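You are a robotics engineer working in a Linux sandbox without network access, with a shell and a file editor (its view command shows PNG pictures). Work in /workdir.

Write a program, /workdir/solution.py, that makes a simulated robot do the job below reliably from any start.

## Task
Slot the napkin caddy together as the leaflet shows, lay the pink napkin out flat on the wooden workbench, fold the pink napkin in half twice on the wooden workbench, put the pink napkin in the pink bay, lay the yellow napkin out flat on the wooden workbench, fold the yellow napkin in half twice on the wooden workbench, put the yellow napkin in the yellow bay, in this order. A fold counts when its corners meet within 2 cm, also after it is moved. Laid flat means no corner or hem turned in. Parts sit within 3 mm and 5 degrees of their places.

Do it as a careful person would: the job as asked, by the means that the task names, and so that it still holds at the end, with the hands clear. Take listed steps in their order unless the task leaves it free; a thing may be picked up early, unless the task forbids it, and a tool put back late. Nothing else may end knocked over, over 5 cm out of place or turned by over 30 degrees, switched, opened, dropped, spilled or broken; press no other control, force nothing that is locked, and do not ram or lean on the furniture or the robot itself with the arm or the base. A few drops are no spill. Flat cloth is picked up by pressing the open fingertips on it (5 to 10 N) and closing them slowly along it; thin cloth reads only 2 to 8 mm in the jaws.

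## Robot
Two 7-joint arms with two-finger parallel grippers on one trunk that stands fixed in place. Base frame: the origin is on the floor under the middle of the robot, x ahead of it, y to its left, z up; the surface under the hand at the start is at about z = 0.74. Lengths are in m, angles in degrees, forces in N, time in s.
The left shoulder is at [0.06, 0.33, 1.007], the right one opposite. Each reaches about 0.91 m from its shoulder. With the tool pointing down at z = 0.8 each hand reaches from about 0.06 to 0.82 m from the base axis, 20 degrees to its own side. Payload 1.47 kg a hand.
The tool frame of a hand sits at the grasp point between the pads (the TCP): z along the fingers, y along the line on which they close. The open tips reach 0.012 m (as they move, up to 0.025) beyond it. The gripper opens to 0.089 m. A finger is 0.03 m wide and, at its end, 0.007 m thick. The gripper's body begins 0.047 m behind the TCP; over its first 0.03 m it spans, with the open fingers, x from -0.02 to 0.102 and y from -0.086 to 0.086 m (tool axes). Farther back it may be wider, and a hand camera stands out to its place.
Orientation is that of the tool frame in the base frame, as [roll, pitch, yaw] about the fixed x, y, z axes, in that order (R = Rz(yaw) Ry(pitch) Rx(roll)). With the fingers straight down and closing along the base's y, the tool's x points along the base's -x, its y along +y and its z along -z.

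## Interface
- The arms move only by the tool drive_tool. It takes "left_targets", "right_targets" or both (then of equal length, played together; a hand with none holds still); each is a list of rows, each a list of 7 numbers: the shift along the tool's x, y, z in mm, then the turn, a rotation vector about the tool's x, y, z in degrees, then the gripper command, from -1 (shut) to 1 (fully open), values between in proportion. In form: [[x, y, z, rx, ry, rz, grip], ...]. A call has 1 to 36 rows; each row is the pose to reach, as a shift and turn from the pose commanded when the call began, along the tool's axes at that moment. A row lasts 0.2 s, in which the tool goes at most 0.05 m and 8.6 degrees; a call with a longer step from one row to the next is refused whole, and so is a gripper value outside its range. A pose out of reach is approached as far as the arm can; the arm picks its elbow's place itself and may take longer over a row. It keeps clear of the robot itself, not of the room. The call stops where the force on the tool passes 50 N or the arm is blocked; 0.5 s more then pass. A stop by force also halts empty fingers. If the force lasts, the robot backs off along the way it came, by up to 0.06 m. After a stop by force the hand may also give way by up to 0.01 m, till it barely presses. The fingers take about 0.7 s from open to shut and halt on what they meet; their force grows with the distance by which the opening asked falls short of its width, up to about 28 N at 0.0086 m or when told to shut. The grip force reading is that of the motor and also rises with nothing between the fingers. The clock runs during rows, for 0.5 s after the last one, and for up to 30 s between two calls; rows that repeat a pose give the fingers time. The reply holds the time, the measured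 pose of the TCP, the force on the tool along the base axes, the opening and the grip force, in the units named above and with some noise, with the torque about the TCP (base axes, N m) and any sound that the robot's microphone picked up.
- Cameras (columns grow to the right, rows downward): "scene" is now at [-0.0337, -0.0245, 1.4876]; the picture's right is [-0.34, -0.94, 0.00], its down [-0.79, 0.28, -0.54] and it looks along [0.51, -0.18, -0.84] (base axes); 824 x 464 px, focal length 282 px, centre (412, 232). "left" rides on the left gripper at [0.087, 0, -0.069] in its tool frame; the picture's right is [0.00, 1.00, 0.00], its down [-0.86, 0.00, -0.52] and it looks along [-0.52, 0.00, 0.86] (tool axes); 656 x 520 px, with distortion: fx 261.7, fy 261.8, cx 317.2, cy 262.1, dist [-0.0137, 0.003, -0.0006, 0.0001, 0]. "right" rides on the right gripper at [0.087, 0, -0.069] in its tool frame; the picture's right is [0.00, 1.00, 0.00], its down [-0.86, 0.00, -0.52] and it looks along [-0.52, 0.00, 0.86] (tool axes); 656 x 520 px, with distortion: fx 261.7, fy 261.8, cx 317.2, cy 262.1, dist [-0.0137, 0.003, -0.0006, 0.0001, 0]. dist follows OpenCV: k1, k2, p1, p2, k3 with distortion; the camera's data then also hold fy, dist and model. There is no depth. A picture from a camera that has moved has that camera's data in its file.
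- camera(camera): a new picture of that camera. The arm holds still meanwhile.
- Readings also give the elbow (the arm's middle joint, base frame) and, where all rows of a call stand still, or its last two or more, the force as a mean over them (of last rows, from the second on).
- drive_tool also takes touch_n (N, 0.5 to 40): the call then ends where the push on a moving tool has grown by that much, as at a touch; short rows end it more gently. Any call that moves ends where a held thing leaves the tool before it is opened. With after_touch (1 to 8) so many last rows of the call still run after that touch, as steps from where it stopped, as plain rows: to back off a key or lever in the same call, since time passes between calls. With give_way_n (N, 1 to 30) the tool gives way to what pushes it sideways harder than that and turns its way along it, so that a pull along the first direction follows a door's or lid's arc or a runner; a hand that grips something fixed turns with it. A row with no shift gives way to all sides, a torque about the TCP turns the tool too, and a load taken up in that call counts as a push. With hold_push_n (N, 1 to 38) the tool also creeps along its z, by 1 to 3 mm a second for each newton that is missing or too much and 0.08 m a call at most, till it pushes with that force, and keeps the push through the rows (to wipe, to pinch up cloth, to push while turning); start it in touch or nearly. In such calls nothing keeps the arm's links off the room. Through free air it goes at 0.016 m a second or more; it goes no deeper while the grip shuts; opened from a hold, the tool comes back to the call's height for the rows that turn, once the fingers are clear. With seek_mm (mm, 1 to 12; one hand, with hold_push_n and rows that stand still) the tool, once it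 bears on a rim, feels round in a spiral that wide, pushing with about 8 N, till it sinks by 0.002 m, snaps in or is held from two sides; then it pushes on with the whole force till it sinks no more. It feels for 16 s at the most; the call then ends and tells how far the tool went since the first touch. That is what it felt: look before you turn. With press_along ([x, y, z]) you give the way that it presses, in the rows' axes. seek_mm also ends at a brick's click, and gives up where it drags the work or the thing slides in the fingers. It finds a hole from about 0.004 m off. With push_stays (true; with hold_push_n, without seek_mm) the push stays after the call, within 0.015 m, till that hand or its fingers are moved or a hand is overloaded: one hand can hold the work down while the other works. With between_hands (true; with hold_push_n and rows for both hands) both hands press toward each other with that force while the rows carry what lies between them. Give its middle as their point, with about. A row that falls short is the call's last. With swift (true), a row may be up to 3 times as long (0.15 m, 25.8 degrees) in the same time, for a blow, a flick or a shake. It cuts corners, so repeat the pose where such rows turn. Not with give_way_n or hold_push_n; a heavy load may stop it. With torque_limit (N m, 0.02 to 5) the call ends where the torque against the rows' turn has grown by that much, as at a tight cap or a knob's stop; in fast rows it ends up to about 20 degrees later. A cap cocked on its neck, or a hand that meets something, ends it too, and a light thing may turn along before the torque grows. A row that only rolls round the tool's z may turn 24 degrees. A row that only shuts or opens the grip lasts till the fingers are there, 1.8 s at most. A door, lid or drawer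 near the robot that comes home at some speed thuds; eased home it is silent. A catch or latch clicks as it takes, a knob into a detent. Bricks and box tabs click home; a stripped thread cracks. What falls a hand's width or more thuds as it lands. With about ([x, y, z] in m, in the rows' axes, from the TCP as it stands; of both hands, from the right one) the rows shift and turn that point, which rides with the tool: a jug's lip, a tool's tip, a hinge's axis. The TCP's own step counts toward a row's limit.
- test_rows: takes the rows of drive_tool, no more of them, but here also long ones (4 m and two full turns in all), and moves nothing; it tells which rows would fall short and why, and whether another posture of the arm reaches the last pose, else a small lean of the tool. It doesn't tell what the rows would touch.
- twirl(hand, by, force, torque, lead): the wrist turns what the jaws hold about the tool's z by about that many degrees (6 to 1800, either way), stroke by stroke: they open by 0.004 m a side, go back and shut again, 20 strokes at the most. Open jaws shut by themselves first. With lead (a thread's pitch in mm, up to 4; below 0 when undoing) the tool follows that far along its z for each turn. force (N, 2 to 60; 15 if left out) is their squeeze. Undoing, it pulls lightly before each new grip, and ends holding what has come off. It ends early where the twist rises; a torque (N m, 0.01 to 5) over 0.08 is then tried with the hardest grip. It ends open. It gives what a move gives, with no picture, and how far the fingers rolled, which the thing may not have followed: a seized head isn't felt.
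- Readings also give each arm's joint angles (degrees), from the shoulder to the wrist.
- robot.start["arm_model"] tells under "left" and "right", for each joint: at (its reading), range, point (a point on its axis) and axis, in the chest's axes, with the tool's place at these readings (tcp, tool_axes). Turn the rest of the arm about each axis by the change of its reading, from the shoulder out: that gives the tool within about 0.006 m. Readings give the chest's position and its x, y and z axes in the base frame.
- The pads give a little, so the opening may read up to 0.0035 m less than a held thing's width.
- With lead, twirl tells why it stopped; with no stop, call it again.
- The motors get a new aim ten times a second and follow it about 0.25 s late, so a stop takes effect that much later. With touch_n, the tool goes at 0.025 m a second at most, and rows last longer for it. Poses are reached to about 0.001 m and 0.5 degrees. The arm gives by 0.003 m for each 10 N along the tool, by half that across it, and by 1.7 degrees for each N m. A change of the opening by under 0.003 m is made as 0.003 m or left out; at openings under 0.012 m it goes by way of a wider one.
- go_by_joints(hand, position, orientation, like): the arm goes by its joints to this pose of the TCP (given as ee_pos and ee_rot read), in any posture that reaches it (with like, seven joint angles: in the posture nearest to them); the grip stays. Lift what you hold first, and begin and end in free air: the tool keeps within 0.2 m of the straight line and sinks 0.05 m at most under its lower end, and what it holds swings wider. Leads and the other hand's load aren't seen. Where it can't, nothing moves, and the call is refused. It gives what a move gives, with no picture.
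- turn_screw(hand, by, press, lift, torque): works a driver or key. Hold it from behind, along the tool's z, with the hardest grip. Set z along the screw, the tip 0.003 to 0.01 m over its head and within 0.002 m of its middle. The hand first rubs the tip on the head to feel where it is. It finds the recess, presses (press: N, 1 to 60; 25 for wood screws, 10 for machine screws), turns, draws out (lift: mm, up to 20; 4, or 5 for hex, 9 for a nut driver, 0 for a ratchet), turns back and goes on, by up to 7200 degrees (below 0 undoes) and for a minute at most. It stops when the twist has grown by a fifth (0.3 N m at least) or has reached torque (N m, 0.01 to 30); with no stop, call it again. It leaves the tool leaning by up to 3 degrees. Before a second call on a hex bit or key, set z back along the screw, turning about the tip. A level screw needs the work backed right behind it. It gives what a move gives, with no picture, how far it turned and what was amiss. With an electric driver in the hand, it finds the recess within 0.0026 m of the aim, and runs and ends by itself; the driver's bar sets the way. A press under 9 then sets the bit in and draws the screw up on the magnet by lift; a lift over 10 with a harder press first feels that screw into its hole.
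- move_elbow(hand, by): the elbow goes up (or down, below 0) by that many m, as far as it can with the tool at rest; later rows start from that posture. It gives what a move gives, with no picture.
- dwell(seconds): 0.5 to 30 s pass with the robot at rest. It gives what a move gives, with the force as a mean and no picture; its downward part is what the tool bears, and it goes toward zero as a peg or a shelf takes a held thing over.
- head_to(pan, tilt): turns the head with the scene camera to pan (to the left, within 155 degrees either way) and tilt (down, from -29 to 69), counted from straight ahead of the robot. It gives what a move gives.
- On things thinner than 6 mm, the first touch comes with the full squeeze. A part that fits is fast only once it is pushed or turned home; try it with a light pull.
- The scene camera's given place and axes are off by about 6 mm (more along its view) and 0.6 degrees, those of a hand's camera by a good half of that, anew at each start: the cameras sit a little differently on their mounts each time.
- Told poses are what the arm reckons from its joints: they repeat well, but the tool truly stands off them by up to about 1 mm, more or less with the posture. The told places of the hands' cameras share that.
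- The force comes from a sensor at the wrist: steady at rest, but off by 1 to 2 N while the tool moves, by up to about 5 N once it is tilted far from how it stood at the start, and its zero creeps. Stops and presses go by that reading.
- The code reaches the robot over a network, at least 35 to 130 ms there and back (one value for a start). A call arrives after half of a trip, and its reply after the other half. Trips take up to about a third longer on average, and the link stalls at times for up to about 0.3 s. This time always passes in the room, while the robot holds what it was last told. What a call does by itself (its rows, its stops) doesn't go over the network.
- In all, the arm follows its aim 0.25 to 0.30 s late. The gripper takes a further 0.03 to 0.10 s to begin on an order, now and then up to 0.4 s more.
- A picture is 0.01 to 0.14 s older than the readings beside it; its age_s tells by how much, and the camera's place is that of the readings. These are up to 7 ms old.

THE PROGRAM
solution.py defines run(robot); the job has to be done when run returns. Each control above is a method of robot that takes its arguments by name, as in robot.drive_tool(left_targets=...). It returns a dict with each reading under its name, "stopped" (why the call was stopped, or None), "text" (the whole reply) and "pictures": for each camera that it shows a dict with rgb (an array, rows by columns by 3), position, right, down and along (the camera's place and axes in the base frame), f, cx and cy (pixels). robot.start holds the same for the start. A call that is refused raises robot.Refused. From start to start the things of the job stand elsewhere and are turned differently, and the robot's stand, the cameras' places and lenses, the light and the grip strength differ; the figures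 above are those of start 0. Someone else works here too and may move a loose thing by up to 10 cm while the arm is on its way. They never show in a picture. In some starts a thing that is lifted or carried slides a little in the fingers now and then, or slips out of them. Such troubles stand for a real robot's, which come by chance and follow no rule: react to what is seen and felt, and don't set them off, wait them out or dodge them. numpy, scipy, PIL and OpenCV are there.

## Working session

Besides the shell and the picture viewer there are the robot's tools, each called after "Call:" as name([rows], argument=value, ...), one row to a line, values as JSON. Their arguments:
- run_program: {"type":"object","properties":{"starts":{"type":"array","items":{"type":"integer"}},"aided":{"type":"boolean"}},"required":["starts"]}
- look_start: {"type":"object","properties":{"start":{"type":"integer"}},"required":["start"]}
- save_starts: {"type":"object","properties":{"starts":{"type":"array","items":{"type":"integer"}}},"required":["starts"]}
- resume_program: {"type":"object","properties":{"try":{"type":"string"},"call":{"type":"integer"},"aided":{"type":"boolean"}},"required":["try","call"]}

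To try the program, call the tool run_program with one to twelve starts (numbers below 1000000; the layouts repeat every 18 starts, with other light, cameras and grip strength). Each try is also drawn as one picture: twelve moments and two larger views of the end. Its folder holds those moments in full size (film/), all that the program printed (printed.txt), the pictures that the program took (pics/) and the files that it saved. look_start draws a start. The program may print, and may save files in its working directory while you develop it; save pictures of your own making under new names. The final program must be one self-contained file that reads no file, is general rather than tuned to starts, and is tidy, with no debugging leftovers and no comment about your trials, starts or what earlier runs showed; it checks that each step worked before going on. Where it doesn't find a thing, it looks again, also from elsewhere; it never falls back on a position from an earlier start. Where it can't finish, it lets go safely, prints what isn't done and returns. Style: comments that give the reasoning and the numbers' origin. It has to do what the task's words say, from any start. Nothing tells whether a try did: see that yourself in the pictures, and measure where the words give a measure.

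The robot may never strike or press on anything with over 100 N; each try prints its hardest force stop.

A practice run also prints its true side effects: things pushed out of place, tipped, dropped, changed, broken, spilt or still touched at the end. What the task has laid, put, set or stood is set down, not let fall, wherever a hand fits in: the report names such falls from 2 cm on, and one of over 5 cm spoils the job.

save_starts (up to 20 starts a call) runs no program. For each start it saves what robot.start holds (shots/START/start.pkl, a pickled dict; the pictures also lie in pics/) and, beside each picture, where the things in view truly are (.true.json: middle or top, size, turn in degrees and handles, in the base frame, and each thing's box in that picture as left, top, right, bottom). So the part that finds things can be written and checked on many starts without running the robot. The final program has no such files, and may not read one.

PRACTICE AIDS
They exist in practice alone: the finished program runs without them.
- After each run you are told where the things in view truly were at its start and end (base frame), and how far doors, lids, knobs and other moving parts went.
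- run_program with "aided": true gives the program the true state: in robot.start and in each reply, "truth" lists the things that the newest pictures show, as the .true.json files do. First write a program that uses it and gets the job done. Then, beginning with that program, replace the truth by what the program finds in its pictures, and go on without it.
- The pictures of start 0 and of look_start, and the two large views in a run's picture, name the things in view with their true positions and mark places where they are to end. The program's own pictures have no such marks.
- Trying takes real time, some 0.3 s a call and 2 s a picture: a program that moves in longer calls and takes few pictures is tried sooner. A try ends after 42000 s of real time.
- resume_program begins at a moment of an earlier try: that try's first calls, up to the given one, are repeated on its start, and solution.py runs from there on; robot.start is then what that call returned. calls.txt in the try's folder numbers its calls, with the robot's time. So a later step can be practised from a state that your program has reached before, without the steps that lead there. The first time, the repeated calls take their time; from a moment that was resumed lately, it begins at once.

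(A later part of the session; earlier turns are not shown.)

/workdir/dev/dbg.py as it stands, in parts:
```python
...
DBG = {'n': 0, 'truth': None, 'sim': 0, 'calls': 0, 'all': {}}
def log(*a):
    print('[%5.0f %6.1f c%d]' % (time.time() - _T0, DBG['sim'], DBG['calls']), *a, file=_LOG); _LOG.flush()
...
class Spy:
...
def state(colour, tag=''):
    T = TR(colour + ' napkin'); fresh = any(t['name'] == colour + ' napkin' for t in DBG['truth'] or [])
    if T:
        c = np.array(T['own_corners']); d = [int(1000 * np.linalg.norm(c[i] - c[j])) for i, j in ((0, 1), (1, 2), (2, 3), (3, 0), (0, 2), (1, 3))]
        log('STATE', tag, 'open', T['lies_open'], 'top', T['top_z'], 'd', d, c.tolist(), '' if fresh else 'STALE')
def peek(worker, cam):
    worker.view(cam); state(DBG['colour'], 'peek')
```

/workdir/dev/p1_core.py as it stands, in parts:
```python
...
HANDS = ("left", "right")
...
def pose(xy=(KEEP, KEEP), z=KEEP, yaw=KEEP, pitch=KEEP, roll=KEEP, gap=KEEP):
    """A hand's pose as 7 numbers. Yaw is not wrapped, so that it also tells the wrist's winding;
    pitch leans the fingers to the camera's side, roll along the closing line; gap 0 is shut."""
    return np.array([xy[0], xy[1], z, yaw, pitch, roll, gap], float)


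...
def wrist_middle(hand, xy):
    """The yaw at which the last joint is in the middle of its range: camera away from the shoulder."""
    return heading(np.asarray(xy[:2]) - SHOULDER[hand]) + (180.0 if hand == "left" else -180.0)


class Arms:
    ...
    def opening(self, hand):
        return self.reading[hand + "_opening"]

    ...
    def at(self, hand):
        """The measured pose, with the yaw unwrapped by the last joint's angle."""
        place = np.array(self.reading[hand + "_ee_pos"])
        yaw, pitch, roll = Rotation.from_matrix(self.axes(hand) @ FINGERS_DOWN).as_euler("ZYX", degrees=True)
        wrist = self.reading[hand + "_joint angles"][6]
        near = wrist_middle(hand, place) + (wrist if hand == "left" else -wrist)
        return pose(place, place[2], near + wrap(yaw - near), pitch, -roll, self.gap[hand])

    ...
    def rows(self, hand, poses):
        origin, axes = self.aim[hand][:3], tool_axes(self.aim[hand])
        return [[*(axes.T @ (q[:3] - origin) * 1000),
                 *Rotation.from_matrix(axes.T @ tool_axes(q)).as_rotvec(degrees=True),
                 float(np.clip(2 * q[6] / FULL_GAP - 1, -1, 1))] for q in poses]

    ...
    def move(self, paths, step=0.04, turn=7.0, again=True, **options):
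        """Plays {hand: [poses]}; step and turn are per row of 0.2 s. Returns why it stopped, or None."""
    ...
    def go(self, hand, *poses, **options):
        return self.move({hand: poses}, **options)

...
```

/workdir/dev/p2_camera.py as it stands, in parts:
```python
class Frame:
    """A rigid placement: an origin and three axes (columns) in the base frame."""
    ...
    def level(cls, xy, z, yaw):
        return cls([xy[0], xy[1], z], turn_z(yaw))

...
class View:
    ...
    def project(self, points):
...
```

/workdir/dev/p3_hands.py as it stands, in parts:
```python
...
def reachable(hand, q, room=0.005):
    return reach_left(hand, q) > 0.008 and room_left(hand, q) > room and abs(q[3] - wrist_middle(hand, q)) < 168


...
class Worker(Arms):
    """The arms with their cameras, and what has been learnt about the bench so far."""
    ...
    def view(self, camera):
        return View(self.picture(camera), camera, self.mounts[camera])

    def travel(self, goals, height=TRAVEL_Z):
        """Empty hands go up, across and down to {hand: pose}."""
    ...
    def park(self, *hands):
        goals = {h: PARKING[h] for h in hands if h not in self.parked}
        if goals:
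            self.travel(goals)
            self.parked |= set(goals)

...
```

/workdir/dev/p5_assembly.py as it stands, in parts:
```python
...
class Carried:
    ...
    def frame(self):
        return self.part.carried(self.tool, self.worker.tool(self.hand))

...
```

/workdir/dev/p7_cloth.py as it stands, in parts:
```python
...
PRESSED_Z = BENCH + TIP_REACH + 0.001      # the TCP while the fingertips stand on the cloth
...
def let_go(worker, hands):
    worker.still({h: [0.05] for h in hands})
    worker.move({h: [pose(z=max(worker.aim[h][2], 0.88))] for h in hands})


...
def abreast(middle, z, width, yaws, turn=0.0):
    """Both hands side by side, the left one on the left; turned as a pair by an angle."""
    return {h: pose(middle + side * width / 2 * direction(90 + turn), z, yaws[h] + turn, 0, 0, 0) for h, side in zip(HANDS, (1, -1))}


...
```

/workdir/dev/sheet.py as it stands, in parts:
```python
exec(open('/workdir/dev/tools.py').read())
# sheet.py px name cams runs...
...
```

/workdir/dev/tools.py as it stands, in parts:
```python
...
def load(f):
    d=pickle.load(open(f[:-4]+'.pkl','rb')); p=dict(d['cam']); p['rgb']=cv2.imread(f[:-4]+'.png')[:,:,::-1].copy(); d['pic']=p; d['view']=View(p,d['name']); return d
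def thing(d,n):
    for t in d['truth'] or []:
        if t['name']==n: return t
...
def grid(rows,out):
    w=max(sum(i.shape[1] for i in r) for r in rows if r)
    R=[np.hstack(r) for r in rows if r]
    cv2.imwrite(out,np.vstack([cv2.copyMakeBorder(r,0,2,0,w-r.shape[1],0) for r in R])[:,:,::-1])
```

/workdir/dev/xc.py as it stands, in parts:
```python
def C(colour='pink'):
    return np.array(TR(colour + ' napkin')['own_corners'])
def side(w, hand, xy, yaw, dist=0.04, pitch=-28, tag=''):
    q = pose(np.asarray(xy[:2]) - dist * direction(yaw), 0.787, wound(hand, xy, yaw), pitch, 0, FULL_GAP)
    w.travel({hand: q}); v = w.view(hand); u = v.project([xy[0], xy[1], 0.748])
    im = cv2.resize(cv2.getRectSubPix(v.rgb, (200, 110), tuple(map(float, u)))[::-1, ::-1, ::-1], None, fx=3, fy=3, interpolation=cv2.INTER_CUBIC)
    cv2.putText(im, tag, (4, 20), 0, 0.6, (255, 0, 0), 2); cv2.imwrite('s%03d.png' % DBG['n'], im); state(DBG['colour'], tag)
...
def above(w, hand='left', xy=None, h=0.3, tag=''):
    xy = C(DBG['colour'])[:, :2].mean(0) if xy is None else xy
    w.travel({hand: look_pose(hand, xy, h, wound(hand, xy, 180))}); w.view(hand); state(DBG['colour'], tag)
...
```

View /workdir/dev/v.png

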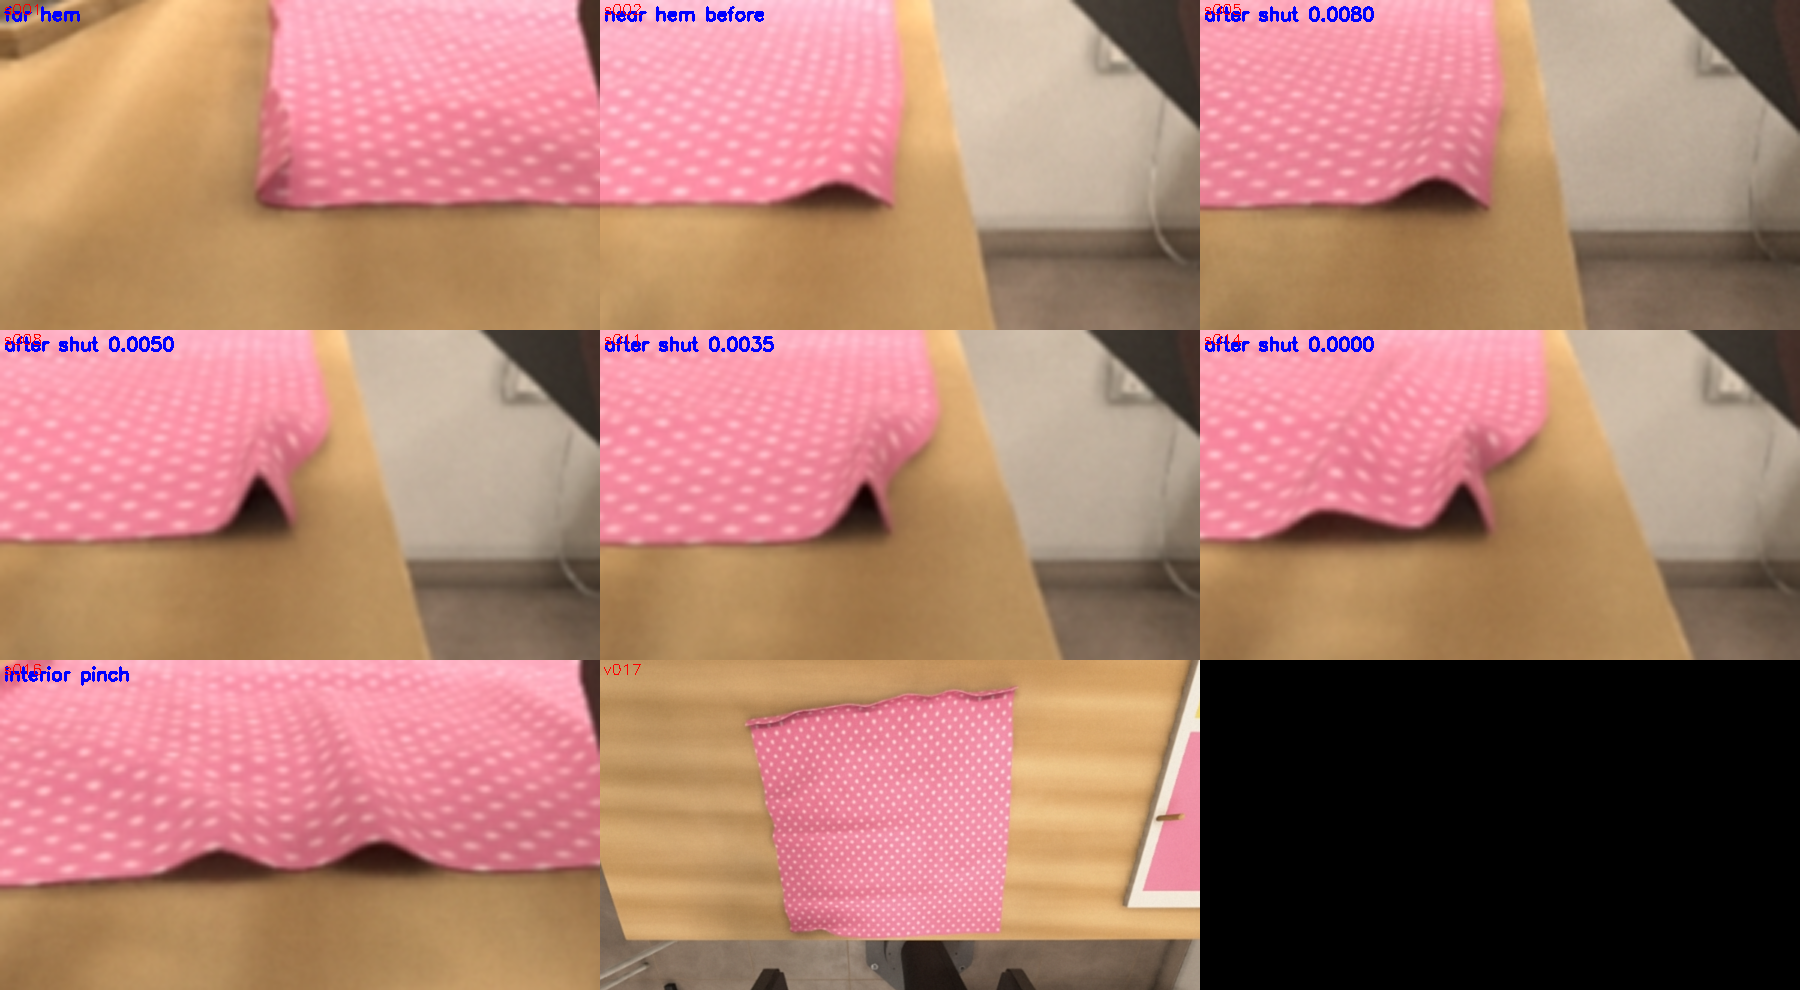

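```bash
cd /workdir
cat >> dev/xc.py <<'E'
def ridge_pinch(w, spots, gap=0.03, force=6, layers=1):
    w.park(*(h for h in HANDS if h not in spots))
    w.travel({h: pose(p, 0.80, y, 0, 0, gap) for h, (p, y) in spots.items()})
    w.move({h: [pose(z=PRESSED_Z + 0.002 * layers)] for h in spots}, step=0.02)
    gaps = [gap, gap, *np.linspace(gap, 0.013, 3)[1:], 0, 0]
    w.move({h: [pose(gap=g) for g in gaps] for h in spots}, hold_push_n=force)
    log('PINCH', [w.opening(h) for h in spots])
E
cat > dev/exp9.py <<'E'
def run(robot):
    robot=Spy(robot); w=Worker(robot); DBG['colour']='pink'; w.parked={'right'}; w.caddy=Frame.level((0.523,-0.24),0.748,0)
    c=C()[:,:2]; edge=0.308
    near=c[2:].mean(0); mid=near+[0.125,0]; yaws={'left':270,'right':-270}
    s=abreast(mid,0.8,0.21,yaws)
    ridge_pinch(w,{h:(s[h][:2],yaws[h]) for h in HANDS}); peek(w,'left')
    def path(*ps,**k): w.move({h:[abreast(np.array([x,mid[1]]),z,0.208,yaws)[h] for x,z in ps] for h in HANDS},**k)
    path((mid[0],0.90),step=0.025); peek(w,'scene')
    path((edge-0.03,0.90),(edge-0.03,0.90),(edge-0.03,0.83),(edge+0.02,0.80),(edge+0.07,0.785),(edge+0.15,0.775),step=0.025); peek(w,'left')
    let_go(w,HANDS); w.park('right'); above(w,tag='FOLD1')
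    c=C()[:,:2]; side(w,'left',c[c[:,1].argmax()]+[0.02,0],270,tag='fold1 corners'); side(w,'left',c[c[:,1].argmax()]+[0.11,0],270,tag='fold1 fold')
    mid=c.mean(0)+[0.055,0]
    ridge_pinch(w,{'left':(mid,180)},layers=2); peek(w,'left')
    w.go('left',pose(z=0.90),step=0.025); peek(w,'scene')
    w.go('left',pose((edge-0.03,mid[1]),0.90,270),step=0.025); peek(w,'scene')
    w.go('left',*[pose((x,mid[1]),z) for x,z in ((edge-0.03,0.83),(edge+0.02,0.80),(edge+0.07,0.787),(edge+0.15,0.778))],step=0.025); peek(w,'left')
    let_go(w,['left']); above(w,tag='FOLD2')
    c=C()[:,:2].mean(0); side(w,'left',c,270,tag='fold2 corners');side(w,'left',c+[0.11,0],270,tag='fold2 fold')
E
dev/build.sh p1_core.py p2_camera.py p3_hands.py p4_shapes.py p5_assembly.py p6_outline.py p7_cloth.py dbg.py xc.py exp9.py
cat > dev/show.py <<'E'
# show.py run [px] : every picture of a run, cropped round the napkin (side views as saved)
exec(open('/workdir/dev/tools.py').read())
r=sys.argv[1]; px=int(sys.argv[2]) if len(sys.argv)>2 else 360; col=sys.argv[3] if len(sys.argv)>3 else 'pink'; rng=list(map(int,sys.argv[4].split('-'))) if len(sys.argv)>4 else (0,999); ims=[]; T=None
for f in sorted(glob.glob(r+'/v*.png')):
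    d=load(f); T=thing(d,col+' napkin') or T; v=d['view']; s=f[:-8]+'s'+f[-7:]
    if not rng[0]<=int(f[-7:-4])<=rng[1]: continue
    if os.path.exists(s): im=cv2.imread(s)[:,135:465,::-1]; im=cv2.resize(im,(px,px))
    elif T is None: continue
    else:
        dist=np.linalg.norm(v.frame.origin-T['centre']); u=v.project(T['centre']); h=int(0.17*v.lens[0,0]/dist)
        if dist<0.25: u=np.array([317.,300]); h=170
        im=cv2.resize(cv2.getRectSubPix(v.rgb,(2*h,2*h),tuple(map(float,u))),(px,px),interpolation=cv2.INTER_CUBIC)
        for i,c in enumerate(T['own_corners']): cv2.circle(im,tuple(int(a) for a in (v.project(c)-u+h)*px/2/h),2,(0,0,255),-1)
    im=im.copy(); cv2.putText(im,f[-7:-4],(2,px-5),0,0.5,(0,255,0),1); ims.append(im)
n=1800//px; grid([ims[i:i+n] for i in range(0,len(ims),n)],'/workdir/dev/v.png')
E
```

```text
(no output)
```

Call:
resume_program(try="017_start68", call=104, aided=true)

```text
start 68: the program ran to its end; ended at 276 s after 50 calls; force stops 0; side effects: none; picture: runs/020_start68/film.png
truly, at the start (base frame, m): caddy side middle [0.517, -0.445, 0.762], turned -89.0 degrees; caddy side middle [0.517, -0.395, 0.762], turned 91.0 degrees; caddy end board middle [0.648, 0.022, 0.776], turned -103.0 degrees; caddy end board middle [0.706, 0.008, 0.776], turned -103.0 degrees; caddy divider middle [0.765, -0.005, 0.796], turned -103.0 degrees; pink napkin middle [0.451, 0.324, 0.758], its own corners [[0.44, 0.317, 0.744], [0.382, 0.256, 0.751], [0.488, 0.257, 0.741], [0.531, 0.432, 0.741]], 36% lying open; wooden workbench top [0.698, -0.31, 0.74], turned -90.0 degrees; pink bay top [0.439, -0.24, 0.748], turned -90.0 degrees; yellow napkin middle [0.725, 0.288, 0.755], its own corners [[0.774, 0.382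, 0.755], [0.74, 0.326, 0.741], [0.639, 0.191, 0.741], [0.768, 0.342, 0.785]], 25% lying open; yellow bay top [0.606, -0.24, 0.748], turned -90.0 degrees; napkin caddy middle [0.523, -0.24, 0.756], turned -90.0 degrees; narrow tray middle [0.517, -0.42, 0.747], turned -89.0 degrees; board tray middle [0.706, 0.008, 0.751], turned -103.0 degrees
truly, at the end (base frame, m): caddy side middle [0.517, -0.445, 0.762], turned -89.0 degrees; caddy side middle [0.517, -0.395, 0.762], turned 91.0 degrees; caddy end board middle [0.648, 0.022, 0.776], turned -103.0 degrees; caddy end board middle [0.706, 0.008, 0.776], turned -103.0 degrees; caddy divider middle [0.765, -0.005, 0.796], turned -103.0 degrees; pink napkin middle [0.405, 0.125, 0.747], its own corners [[0.328, 0.086, 0.742], [0.325, 0.092, 0.747], [0.405, 0.06, 0.741], [0.344, 0.075, 0.741]], 26% lying open; wooden workbench top [0.698, -0.31, 0.74], turned -90.0 degrees; pink bay top [0.439, -0.24, 0.748], turned -90.0 degrees; yellow napkin middle [0.725, 0.288, 0.755], its own corners [[0.774, 0.382, 0.755], [0.74, 0.326, 0.741], [0.639, 0.191, 0.741], [0.768, 0.342, 0.785]], 25% lying open; yellow bay top [0.606, -0.24, 0.748], turned -90.0 degrees; board tray middle [0.706, 0.008, 0.751], turned -103.0 degrees; napkin caddy middle [0.523, -0.24, 0.756], turned -90.0 degrees; narrow tray middle [0.517, -0.42, 0.747], turned -89.0 degrees
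```

```bash
cd /workdir; R=runs/020_start68; grep -E 'STATE|PINCH' $R/log.txt | cut -c1-220; python3 dev/show.py $R 360
```

```text
[   68  205.2 c5] PINCH [0.0024, 0.002]
[   70  205.2 c6] STATE peek open 0.85 top 0.756 d [254, 213, 258, 205, 331, 329] [[0.535, 0.246, 0.752], [0.54, -0.008, 0.754], [0.327, -0.012, 0.743], [0.33, 0.246, 0.741]] 
[   98  208.1 c9] STATE peek open 0.1 top 0.888 d [251, 24, 254, 12, 255, 251] [[0.456, 0.244, 0.772], [0.457, -0.007, 0.771], [0.436, -0.01, 0.759], [0.445, 0.244, 0.767]] 
[  148  213.2 c11] STATE peek open 0.47 top 0.762 d [257, 5, 256, 2, 258, 255] [[0.349, 0.247, 0.741], [0.347, -0.01, 0.741], [0.344, -0.011, 0.745], [0.349, 0.245, 0.742]] 
[  179  228.7 c20] STATE FOLD1 open 0.5 top 0.749 d [256, 5, 256, 1, 257, 255] [[0.349, 0.246, 0.741], [0.347, -0.01, 0.741], [0.344, -0.011, 0.746], [0.349, 0.245, 0.742]] 
[  187  233.2 c23] STATE fold1 corners open 0.5 top 0.749 d [256, 5, 256, 1, 257, 255] [[0.349, 0.246, 0.741], [0.347, -0.01, 0.741], [0.344, -0.011, 0.746], [0.349, 0.245, 0.742]] 
[  191  235.0 c25] STATE fold1 fold open 0.5 top 0.749 d [256, 5, 256, 1, 257, 255] [[0.349, 0.246, 0.741], [0.347, -0.01, 0.741], [0.344, -0.011, 0.746], [0.349, 0.245, 0.742]] 
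[  261  249.0 c30] PINCH [0.0024]
[  264  249.0 c31] STATE peek open 0.46 top 0.772 d [244, 8, 234, 6, 240, 238] [[0.356, 0.239, 0.741], [0.355, -0.005, 0.741], [0.35, -0.001, 0.747], [0.356, 0.233, 0.742]] 
[  282  251.1 c33] STATE peek open 0.11 top 0.889 d [37, 39, 38, 19, 53, 36] [[0.379, 0.142, 0.744], [0.382, 0.105, 0.74], [0.348, 0.101, 0.759], [0.367, 0.134, 0.757]] 
[  313  254.8 c35] STATE peek open 0.12 top 0.886 d [49, 65, 30, 36, 61, 59] [[0.264, 0.102, 0.734], [0.309, 0.121, 0.74], [0.3, 0.06, 0.762], [0.274, 0.075, 0.756]] 
[  346  258.4 c37] STATE peek open 0.24 top 0.78 d [7, 86, 62, 19, 81, 25] [[0.328, 0.086, 0.742], [0.325, 0.092, 0.746], [0.405, 0.06, 0.741], [0.344, 0.075, 0.741]] 
[  372  266.0 c43] STATE FOLD2 open 0.26 top 0.78 d [8, 86, 62, 19, 81, 26] [[0.328, 0.086, 0.742], [0.325, 0.092, 0.747], [0.405, 0.06, 0.741], [0.344, 0.075, 0.741]] 
[  379  270.1 c46] STATE fold2 corners open 0.26 top 0.78 d [8, 86, 62, 19, 81, 26] [[0.328, 0.086, 0.742], [0.325, 0.092, 0.747], [0.405, 0.06, 0.741], [0.344, 0.075, 0.741]] 
[  387  275.7 c50] STATE fold2 fold open 0.26 top 0.78 d [8, 86, 62, 19, 81, 26] [[0.328, 0.086, 0.742], [0.325, 0.092, 0.747], [0.405, 0.06, 0.741], [0.344, 0.075, 0.741]] 
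```

View /workdir/dev/v.png

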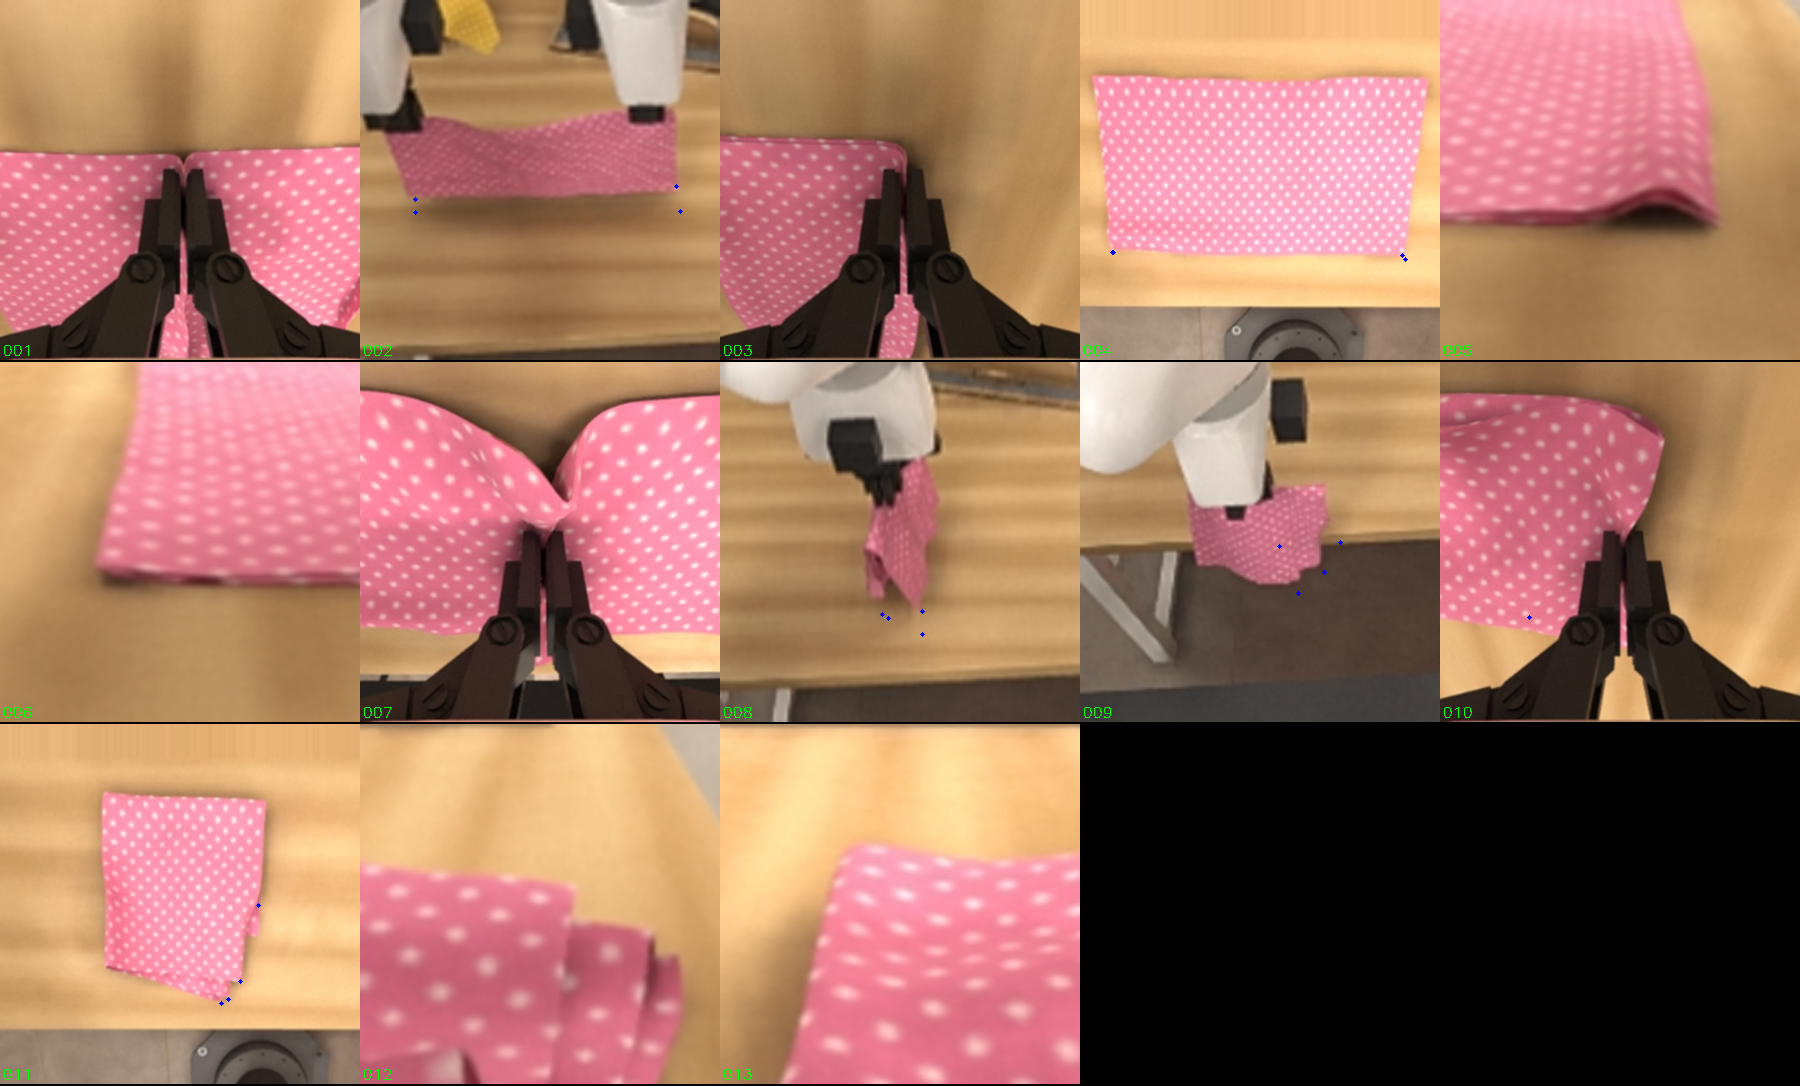

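```bash
cd /workdir
python3 - <<'E'
s=open('dev/xc.py').read()
a=s.index('def ridge_pinch(')
s=s[:a]+'''def tips(g): return np.interp(g,(0,0.02,0.04,0.06,0.089),(0.0247,0.0257,0.0242,0.0214,0.0122))
def ridge_pinch(w, spots, gap=0.03, force=6, layers=1):
    w.park(*(h for h in HANDS if h not in spots))
    w.travel({h: pose(p, 0.80, y, 0, 0, gap) for h, (p, y) in spots.items()})
    z = PRESSED_Z + 0.002 * layers - 0.025
    w.move({h: [pose(z=z + tips(gap))] for h in spots}, step=0.02)
    gaps = [gap, gap, *np.linspace(gap, 0.013, int(gap / 0.01 + 0.5))[1:], 0, 0]
    w.move({h: [pose(z=z + tips(max(g, 0.02) if g < gap else g), gap=g) for g in gaps] for h in spots}, **({'hold_push_n': force} if force else {}))
    log('PINCH', [w.opening(h) for h in spots])
'''
open('dev/xc.py','w').write(s)
E
grep -n "camera" runs/020_start68/calls.txt | tail -14 | head -6
cat > dev/exp9.py <<'E'
V=1
def run(robot):
    robot=Spy(robot); w=Worker(robot); DBG['colour']='pink'; w.parked={'right'}; w.caddy=Frame.level((0.523,-0.24),0.748,0); edge=0.308
    c=C()[:,:2]; mid=c.mean(0)+[0.062,0]; state('pink','begin')
    if V==1: ridge_pinch(w,{'left':(mid,180)},gap=0.06,layers=2)
    if V==2: ridge_pinch(w,{'left':(mid,180)},gap=0.05,force=1.5,layers=2)
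    if V==3:
        ridge_pinch(w,{'left':(mid+[0.048,0],180)},gap=0.05,layers=2); peek(w,'left'); w.go('left',pose(z=PRESSED_Z+0.005)); let_go(w,['left']); above(w,tag='crease')
        ridge_pinch(w,{'left':(mid,180)},gap=0.05,force=2,layers=2)
    peek(w,'left')
    w.go('left',pose(z=0.90),step=0.025); peek(w,'scene')
    w.go('left',pose((edge-0.03,mid[1]),0.90,270),step=0.025)
    w.go('left',*[pose((x,mid[1]),z) for x,z in ((edge-0.03,0.83),(edge+0.02,0.80),(edge+0.07,0.787),(edge+0.15,0.778))],step=0.025); peek(w,'left')
    let_go(w,['left']); above(w,tag='FOLD2')
E
cat > dev/b9.sh <<'E'
#!/bin/sh
cd /workdir; [ -n "$1" ] && sed -i "s/^V=.*/V=$1/" dev/exp9.py
dev/build.sh p1_core.py p2_camera.py p3_hands.py p4_shapes.py p5_assembly.py p6_outline.py p7_cloth.py dbg.py xc.py exp9.py
E
chmod +x dev/b9.sh; dev/b9.sh 1
```

```text
104:104 187.3 s camera
110:110 205.3 s camera
113:113 208.2 s camera
115:115 213.3 s camera
124:124 228.8 s camera
127:127 233.3 s camera
```

Call:
resume_program(try="020_start68", call=124, aided=true)

```text
start 68: the program ran to its end; ended at 258 s after 16 calls; force stops 0; side effects: none; picture: runs/021_start68/film.png
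truly, at the start (base frame, m): caddy side middle [0.517, -0.445, 0.762], turned -89.0 degrees; caddy side middle [0.517, -0.395, 0.762], turned 91.0 degrees; caddy end board middle [0.648, 0.022, 0.776], turned -103.0 degrees; caddy end board middle [0.706, 0.008, 0.776], turned -103.0 degrees; caddy divider middle [0.765, -0.005, 0.796], turned -103.0 degrees; pink napkin middle [0.451, 0.324, 0.758], its own corners [[0.44, 0.317, 0.744], [0.382, 0.256, 0.751], [0.488, 0.257, 0.741], [0.531, 0.432, 0.741]], 36% lying open; wooden workbench top [0.698, -0.31, 0.74], turned -90.0 degrees; pink bay top [0.439, -0.24, 0.748], turned -90.0 degrees; yellow napkin middle [0.725, 0.288, 0.755], its own corners [[0.774, 0.382, 0.755], [0.74, 0.326, 0.741], [0.639, 0.191, 0.741], [0.768, 0.342, 0.785]], 25% lying open; yellow bay top [0.606, -0.24, 0.748], turned -90.0 degrees; napkin caddy middle [0.523, -0.24, 0.756], turned -90.0 degrees; narrow tray middle [0.517, -0.42, 0.747], turned -89.0 degrees; board tray middle [0.706, 0.008, 0.751], turned -103.0 degrees
truly, at the end (base frame, m): caddy side middle [0.517, -0.445, 0.762], turned -89.0 degrees; caddy side middle [0.517, -0.395, 0.762], turned 91.0 degrees; caddy end board middle [0.648, 0.022, 0.776], turned -103.0 degrees; caddy end board middle [0.706, 0.008, 0.776], turned -103.0 degrees; caddy divider middle [0.765, -0.005, 0.796], turned -103.0 degrees; pink napkin middle [0.423, 0.116, 0.745], its own corners [[0.34, 0.073, 0.741], [0.371, 0.053, 0.746], [0.364, 0.068, 0.741], [0.357, 0.06, 0.743]], 27% lying open; wooden workbench top [0.698, -0.31, 0.74], turned -90.0 degrees; pink bay top [0.439, -0.24, 0.748], turned -90.0 degrees; yellow napkin middle [0.725, 0.288, 0.755], its own corners [[0.774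, 0.382, 0.755], [0.74, 0.326, 0.741], [0.639, 0.191, 0.741], [0.768, 0.342, 0.785]], 25% lying open; yellow bay top [0.606, -0.24, 0.748], turned -90.0 degrees; narrow tray middle [0.517, -0.42, 0.747], turned -89.0 degrees; napkin caddy middle [0.523, -0.24, 0.756], turned -90.0 degrees
```

```bash
cd /workdir; dev/b9.sh 2
```

```text
(no output)
```

Call:
resume_program(try="020_start68", call=124, aided=true)

```text
start 68: the program ran to its end; ended at 254 s after 16 calls; force stops 0; side effects: none; picture: runs/022_start68/film.png
truly, at the start (base frame, m): caddy side middle [0.517, -0.445, 0.762], turned -89.0 degrees; caddy side middle [0.517, -0.395, 0.762], turned 91.0 degrees; caddy end board middle [0.648, 0.022, 0.776], turned -103.0 degrees; caddy end board middle [0.706, 0.008, 0.776], turned -103.0 degrees; caddy divider middle [0.765, -0.005, 0.796], turned -103.0 degrees; pink napkin middle [0.451, 0.324, 0.758], its own corners [[0.44, 0.317, 0.744], [0.382, 0.256, 0.751], [0.488, 0.257, 0.741], [0.531, 0.432, 0.741]], 36% lying open; wooden workbench top [0.698, -0.31, 0.74], turned -90.0 degrees; pink bay top [0.439, -0.24, 0.748], turned -90.0 degrees; yellow napkin middle [0.725, 0.288, 0.755], its own corners [[0.774, 0.382, 0.755], [0.74, 0.326, 0.741], [0.639, 0.191, 0.741], [0.768, 0.342, 0.785]], 25% lying open; yellow bay top [0.606, -0.24, 0.748], turned -90.0 degrees; napkin caddy middle [0.523, -0.24, 0.756], turned -90.0 degrees; narrow tray middle [0.517, -0.42, 0.747], turned -89.0 degrees; board tray middle [0.706, 0.008, 0.751], turned -103.0 degrees
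truly, at the end (base frame, m): caddy side middle [0.517, -0.445, 0.762], turned -89.0 degrees; caddy side middle [0.517, -0.395, 0.762], turned 91.0 degrees; caddy end board middle [0.648, 0.022, 0.776], turned -103.0 degrees; caddy end board middle [0.706, 0.008, 0.776], turned -103.0 degrees; caddy divider middle [0.765, -0.005, 0.796], turned -103.0 degrees; pink napkin middle [0.406, 0.116, 0.741], its own corners [[0.349, 0.246, 0.741], [0.347, -0.01, 0.741], [0.344, -0.011, 0.746], [0.349, 0.245, 0.742]], 50% lying open; wooden workbench top [0.698, -0.31, 0.74], turned -90.0 degrees; pink bay top [0.439, -0.24, 0.748], turned -90.0 degrees; yellow napkin middle [0.725, 0.288, 0.755], its own corners [[0.774, 0.382, 0.755], [0.74, 0.326, 0.741], [0.639, 0.191, 0.741], [0.768, 0.342, 0.785]], 25% lying open; yellow bay top [0.606, -0.24, 0.748], turned -90.0 degrees; narrow tray middle [0.517, -0.42, 0.747], turned -89.0 degrees
```

```bash
cd /workdir; dev/b9.sh 3
```

```text
(no output)
```

Call:
resume_program(try="020_start68", call=124, aided=true)

```text
start 68: the program ran to its end; ended at 285 s after 29 calls; force stops 0; side effects: none; picture: runs/023_start68/film.png
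truly, at the start (base frame, m): caddy side middle [0.517, -0.445, 0.762], turned -89.0 degrees; caddy side middle [0.517, -0.395, 0.762], turned 91.0 degrees; caddy end board middle [0.648, 0.022, 0.776], turned -103.0 degrees; caddy end board middle [0.706, 0.008, 0.776], turned -103.0 degrees; caddy divider middle [0.765, -0.005, 0.796], turned -103.0 degrees; pink napkin middle [0.451, 0.324, 0.758], its own corners [[0.44, 0.317, 0.744], [0.382, 0.256, 0.751], [0.488, 0.257, 0.741], [0.531, 0.432, 0.741]], 36% lying open; wooden workbench top [0.698, -0.31, 0.74], turned -90.0 degrees; pink bay top [0.439, -0.24, 0.748], turned -90.0 degrees; yellow napkin middle [0.725, 0.288, 0.755], its own corners [[0.774, 0.382, 0.755], [0.74, 0.326, 0.741], [0.639, 0.191, 0.741], [0.768, 0.342, 0.785]], 25% lying open; yellow bay top [0.606, -0.24, 0.748], turned -90.0 degrees; napkin caddy middle [0.523, -0.24, 0.756], turned -90.0 degrees; narrow tray middle [0.517, -0.42, 0.747], turned -89.0 degrees; board tray middle [0.706, 0.008, 0.751], turned -103.0 degrees
truly, at the end (base frame, m): caddy side middle [0.517, -0.445, 0.762], turned -89.0 degrees; caddy side middle [0.517, -0.395, 0.762], turned 91.0 degrees; caddy end board middle [0.648, 0.022, 0.776], turned -103.0 degrees; caddy end board middle [0.706, 0.008, 0.776], turned -103.0 degrees; caddy divider middle [0.765, -0.005, 0.796], turned -103.0 degrees; pink napkin middle [0.419, 0.121, 0.743], its own corners [[0.343, 0.073, 0.744], [0.347, 0.071, 0.742], [0.358, 0.067, 0.741], [0.358, 0.066, 0.741]], 27% lying open; wooden workbench top [0.698, -0.31, 0.74], turned -90.0 degrees; pink bay top [0.439, -0.24, 0.748], turned -90.0 degrees; yellow napkin middle [0.725, 0.288, 0.755], its own corners [[0.774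, 0.382, 0.755], [0.74, 0.326, 0.741], [0.639, 0.191, 0.741], [0.768, 0.342, 0.785]], 25% lying open; yellow bay top [0.606, -0.24, 0.748], turned -90.0 degrees; narrow tray middle [0.517, -0.42, 0.747], turned -89.0 degrees; napkin caddy middle [0.523, -0.24, 0.756], turned -90.0 degrees
```

```bash
cd /workdir; cat > dev/multi.sh <<'E'
#!/bin/bash
# multi.sh px runs... : show.py for several runs, stacked
cd /workdir; px=$1; shift; i=0
for R in "$@"; do echo "== $R"; grep -E 'STATE|PINCH' $R/log.txt | cut -c1-200 | sed -e 's/^\[[^]]*\] //' -e 's/STATE //' -e 's/0\.\([0-9]\)/.\1/g'; python3 dev/show.py $R $px; cp dev/v.png /tmp/m$i.png; i=$((i+1)); done
python3 - $i <<'P'
import sys,cv2,numpy as np
I=[cv2.imread('/tmp/m%d.png'%k) for k in range(int(sys.argv[1]))]; w=max(i.shape[1] for i in I)
cv2.imwrite('/workdir/dev/v.png',np.vstack([cv2.copyMakeBorder(i,0,4,0,w-i.shape[1],0) for i in I]))
P
E
chmod +x dev/multi.sh; dev/multi.sh 300 runs/02[123]_start68
```

```text
== runs/021_start68
begin open .5 top .749 d [256, 5, 256, 1, 257, 255] [[.349, .246, .741], [.347, -.01, .741], [.344, -.011, .746], [.349, .245, .742]] 
PINCH [.0061]
peek open .4 top .771 d [212, 5, 207, 5, 212, 207] [[.353, .227, .741], [.348, .015, .741], [.346, .015, .746], [.352, .222, .741]] 
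peek open .07 top .899 d [35, 21, 21, 28, 35, 7] [[.377, .119, .745], [.357, .131, .772], [.352, .11, .768], [.361, .129, .766]] 
peek open .23 top .781 d [38, 17, 11, 22, 25, 15] [[.339, .074, .741], [.371, .053, .745], [.364, .069, .741], [.357, .06, .742]] 
FOLD2 open .27 top .758 d [37, 17, 10, 21, 24, 15] [[.34, .073, .741], [.371, .053, .746], [.364, .068, .741], [.357, .06, .743]] 
== runs/022_start68
begin open .5 top .749 d [256, 5, 256, 1, 257, 255] [[.349, .246, .741], [.347, -.01, .741], [.344, -.011, .746], [.349, .245, .742]] 
PINCH [.0]
peek open .5 top .749 d [256, 5, 256, 1, 257, 255] [[.349, .246, .741], [.347, -.01, .741], [.344, -.011, .746], [.349, .245, .742]] 
peek open .5 top .749 d [256, 5, 256, 1, 257, 255] [[.349, .246, .741], [.347, -.01, .741], [.344, -.011, .746], [.349, .245, .742]] 
peek open .5 top .749 d [256, 5, 256, 1, 257, 255] [[.349, .246, .741], [.347, -.01, .741], [.344, -.011, .746], [.349, .245, .742]] 
FOLD2 open .5 top .749 d [256, 5, 256, 1, 257, 255] [[.349, .246, .741], [.347, -.01, .741], [.344, -.011, .746], [.349, .245, .742]] 
== runs/023_start68
begin open .5 top .749 d [256, 5, 256, 1, 257, 255] [[.349, .246, .741], [.347, -.01, .741], [.344, -.011, .746], [.349, .245, .742]] 
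PINCH [.0037]
peek open .45 top .764 d [248, 5, 244, 4, 248, 244] [[.375, .242, .741], [.367, -.006, .741], [.366, -.006, .746], [.375, .238, .742]] 
crease open .46 top .763 d [252, 5, 249, 3, 252, 249] [[.375, .243, .741], [.365, -.009, .741], [.363, -.009, .746], [.375, .24, .742]] 
PINCH [.0027]
peek open .43 top .767 d [235, 14, 212, 14, 227, 221] [[.373, .238, .741], [.361, .003, .741], [.353, .012, .749], [.369, .224, .741]] 
peek open .07 top .9 d [7, 23, 26, 17, 25, 13] [[.373, .112, .754], [.367, .116, .756], [.358, .098, .769], [.368, .122, .768]] 
peek open .23 top .778 d [4, 11, 0, 16, 16, 11] [[.343, .073, .744], [.347, .071, .742], [.358, .067, .741], [.358, .067, .741]] 
FOLD2 open .27 top .763 d [4, 11, 1, 16, 16, 12] [[.343, .073, .744], [.347, .071, .742], [.358, .067, .741], [.358, .066, .741]] 
```

View /workdir/dev/v.png

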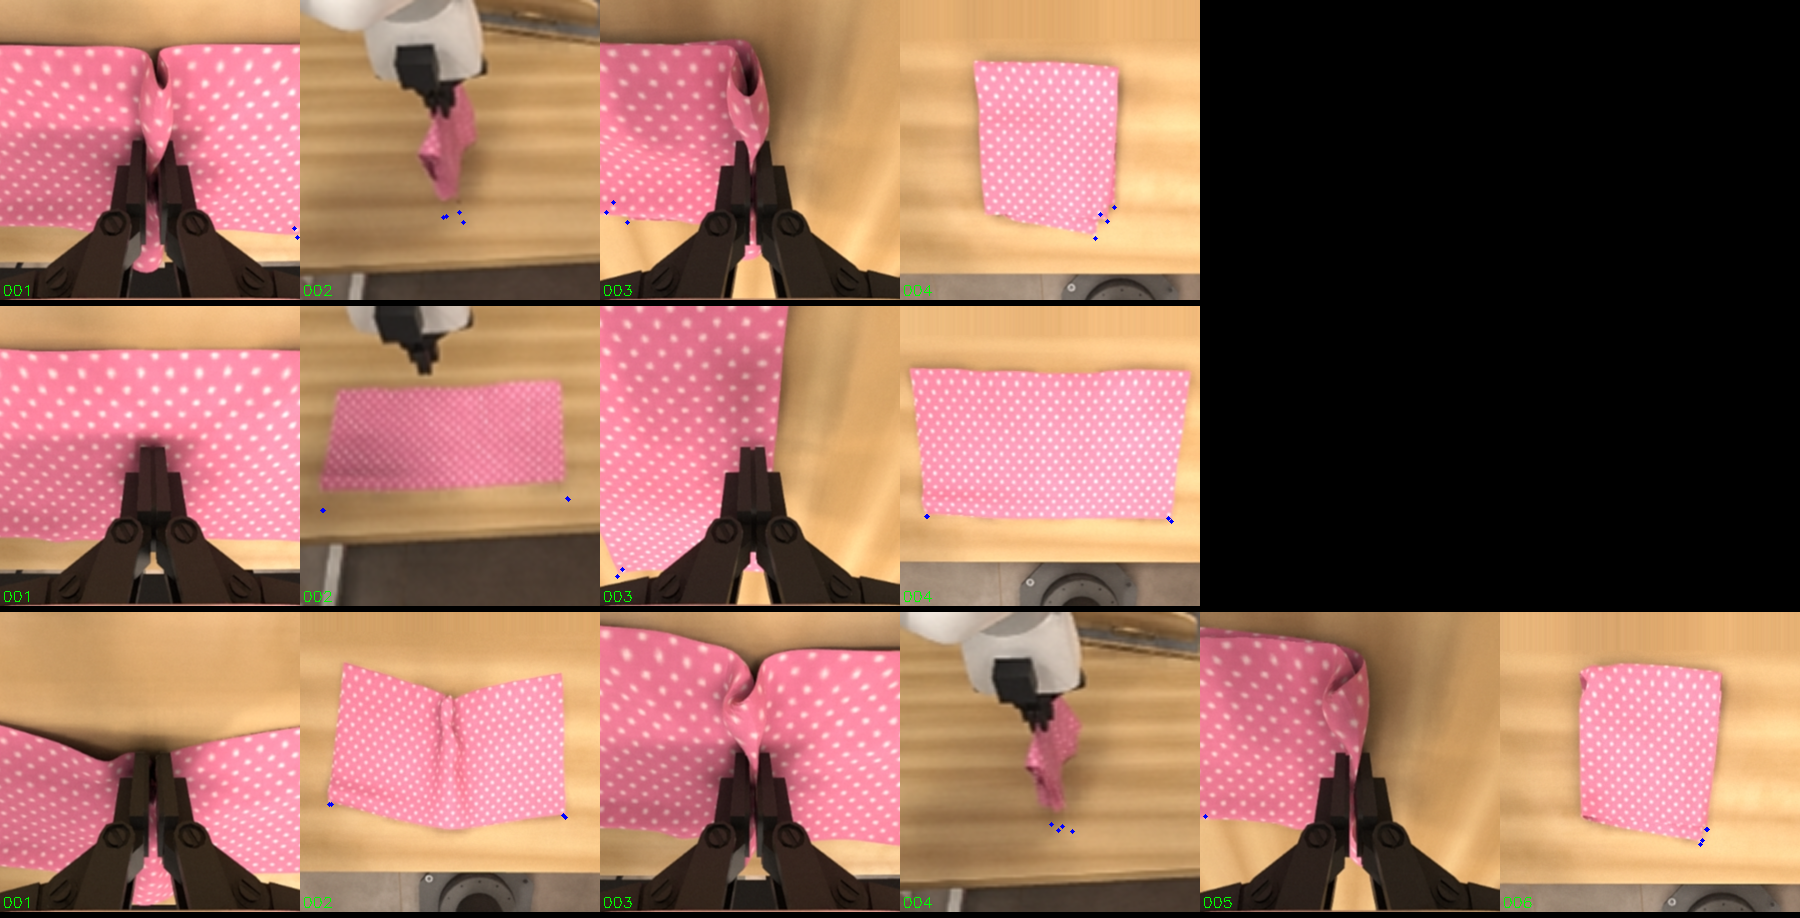

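```bash
cd /workdir
cat > dev/exp9.py <<'E'
V=1
def run(robot):
    robot=Spy(robot); w=Worker(robot); DBG['colour']='pink'; w.parked={'right'}; w.caddy=Frame.level((0.523,-0.24),0.748,0); edge=0.308
    c=C()[:,:2]; mid=c.mean(0)+[0.062,0]; yaws={'left':270,'right':-270}
    for turn in (0,-90,90):
        w.park(*HANDS)
        yaws={'left':270,'right':-270}
        s=abreast(mid,0.85,0.25,yaws,turn)
        log('TURN',turn,{h:(reachable(h,s[h]),s[h][3]-wrist_middle(h,s[h])) for h in HANDS})
        if not all(reachable(h,s[h]) for h in HANDS): continue
        w.travel(s)
        for width in (0.16,0.14,0.125,0.11,0.10,0.09,0.08):
            g=abreast(mid,0.85,width,yaws,turn)
            for h in HANDS: g[h][6]=0.06
            r=robot._r.test_rows(**{h+'_targets':w.rows(h,[g[h]]) for h in HANDS}); log('TEST',width,r['text'][:300].replace('\n',' | '))
            if w.move({h:[g[h]] for h in HANDS},step=0.01,touch_n=8): log('TEST touched'); break
            log('TEST got',np.linalg.norm(w.at('left')[:2]-w.at('right')[:2]))
        w.view('scene')
        w.move({h:[s[h]] for h in HANDS})
E
dev/b9.sh
```

```text
(no output)
```

Call:
resume_program(try="020_start68", call=124, aided=true)

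```text
start 68: the program ran to its end; ended at 268 s after 21 calls; force stops 0; side effects: none; picture: runs/024_start68/film.png
truly, at the start (base frame, m): caddy side middle [0.517, -0.445, 0.762], turned -89.0 degrees; caddy side middle [0.517, -0.395, 0.762], turned 91.0 degrees; caddy end board middle [0.648, 0.022, 0.776], turned -103.0 degrees; caddy end board middle [0.706, 0.008, 0.776], turned -103.0 degrees; caddy divider middle [0.765, -0.005, 0.796], turned -103.0 degrees; pink napkin middle [0.451, 0.324, 0.758], its own corners [[0.44, 0.317, 0.744], [0.382, 0.256, 0.751], [0.488, 0.257, 0.741], [0.531, 0.432, 0.741]], 36% lying open; wooden workbench top [0.698, -0.31, 0.74], turned -90.0 degrees; pink bay top [0.439, -0.24, 0.748], turned -90.0 degrees; yellow napkin middle [0.725, 0.288, 0.755], its own corners [[0.774, 0.382, 0.755], [0.74, 0.326, 0.741], [0.639, 0.191, 0.741], [0.768, 0.342, 0.785]], 25% lying open; yellow bay top [0.606, -0.24, 0.748], turned -90.0 degrees; napkin caddy middle [0.523, -0.24, 0.756], turned -90.0 degrees; narrow tray middle [0.517, -0.42, 0.747], turned -89.0 degrees; board tray middle [0.706, 0.008, 0.751], turned -103.0 degrees
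truly, at the end (base frame, m): caddy side middle [0.517, -0.445, 0.762], turned -89.0 degrees; caddy side middle [0.517, -0.395, 0.762], turned 91.0 degrees; caddy end board middle [0.648, 0.022, 0.776], turned -103.0 degrees; caddy end board middle [0.706, 0.008, 0.776], turned -103.0 degrees; caddy divider middle [0.765, -0.005, 0.796], turned -103.0 degrees; pink napkin middle [0.406, 0.116, 0.742], its own corners [[0.349, 0.246, 0.741], [0.347, -0.01, 0.741], [0.344, -0.011, 0.746], [0.349, 0.245, 0.742]], 50% lying open; wooden workbench top [0.698, -0.31, 0.74], turned -90.0 degrees; pink bay top [0.439, -0.24, 0.748], turned -90.0 degrees; yellow napkin middle [0.725, 0.288, 0.755], its own corners [[0.774, 0.382, 0.755], [0.74, 0.326, 0.741], [0.639, 0.191, 0.741], [0.768, 0.342, 0.785]], 25% lying open; yellow bay top [0.606, -0.24, 0.748], turned -90.0 degrees; narrow tray middle [0.517, -0.42, 0.747], turned -89.0 degrees
```

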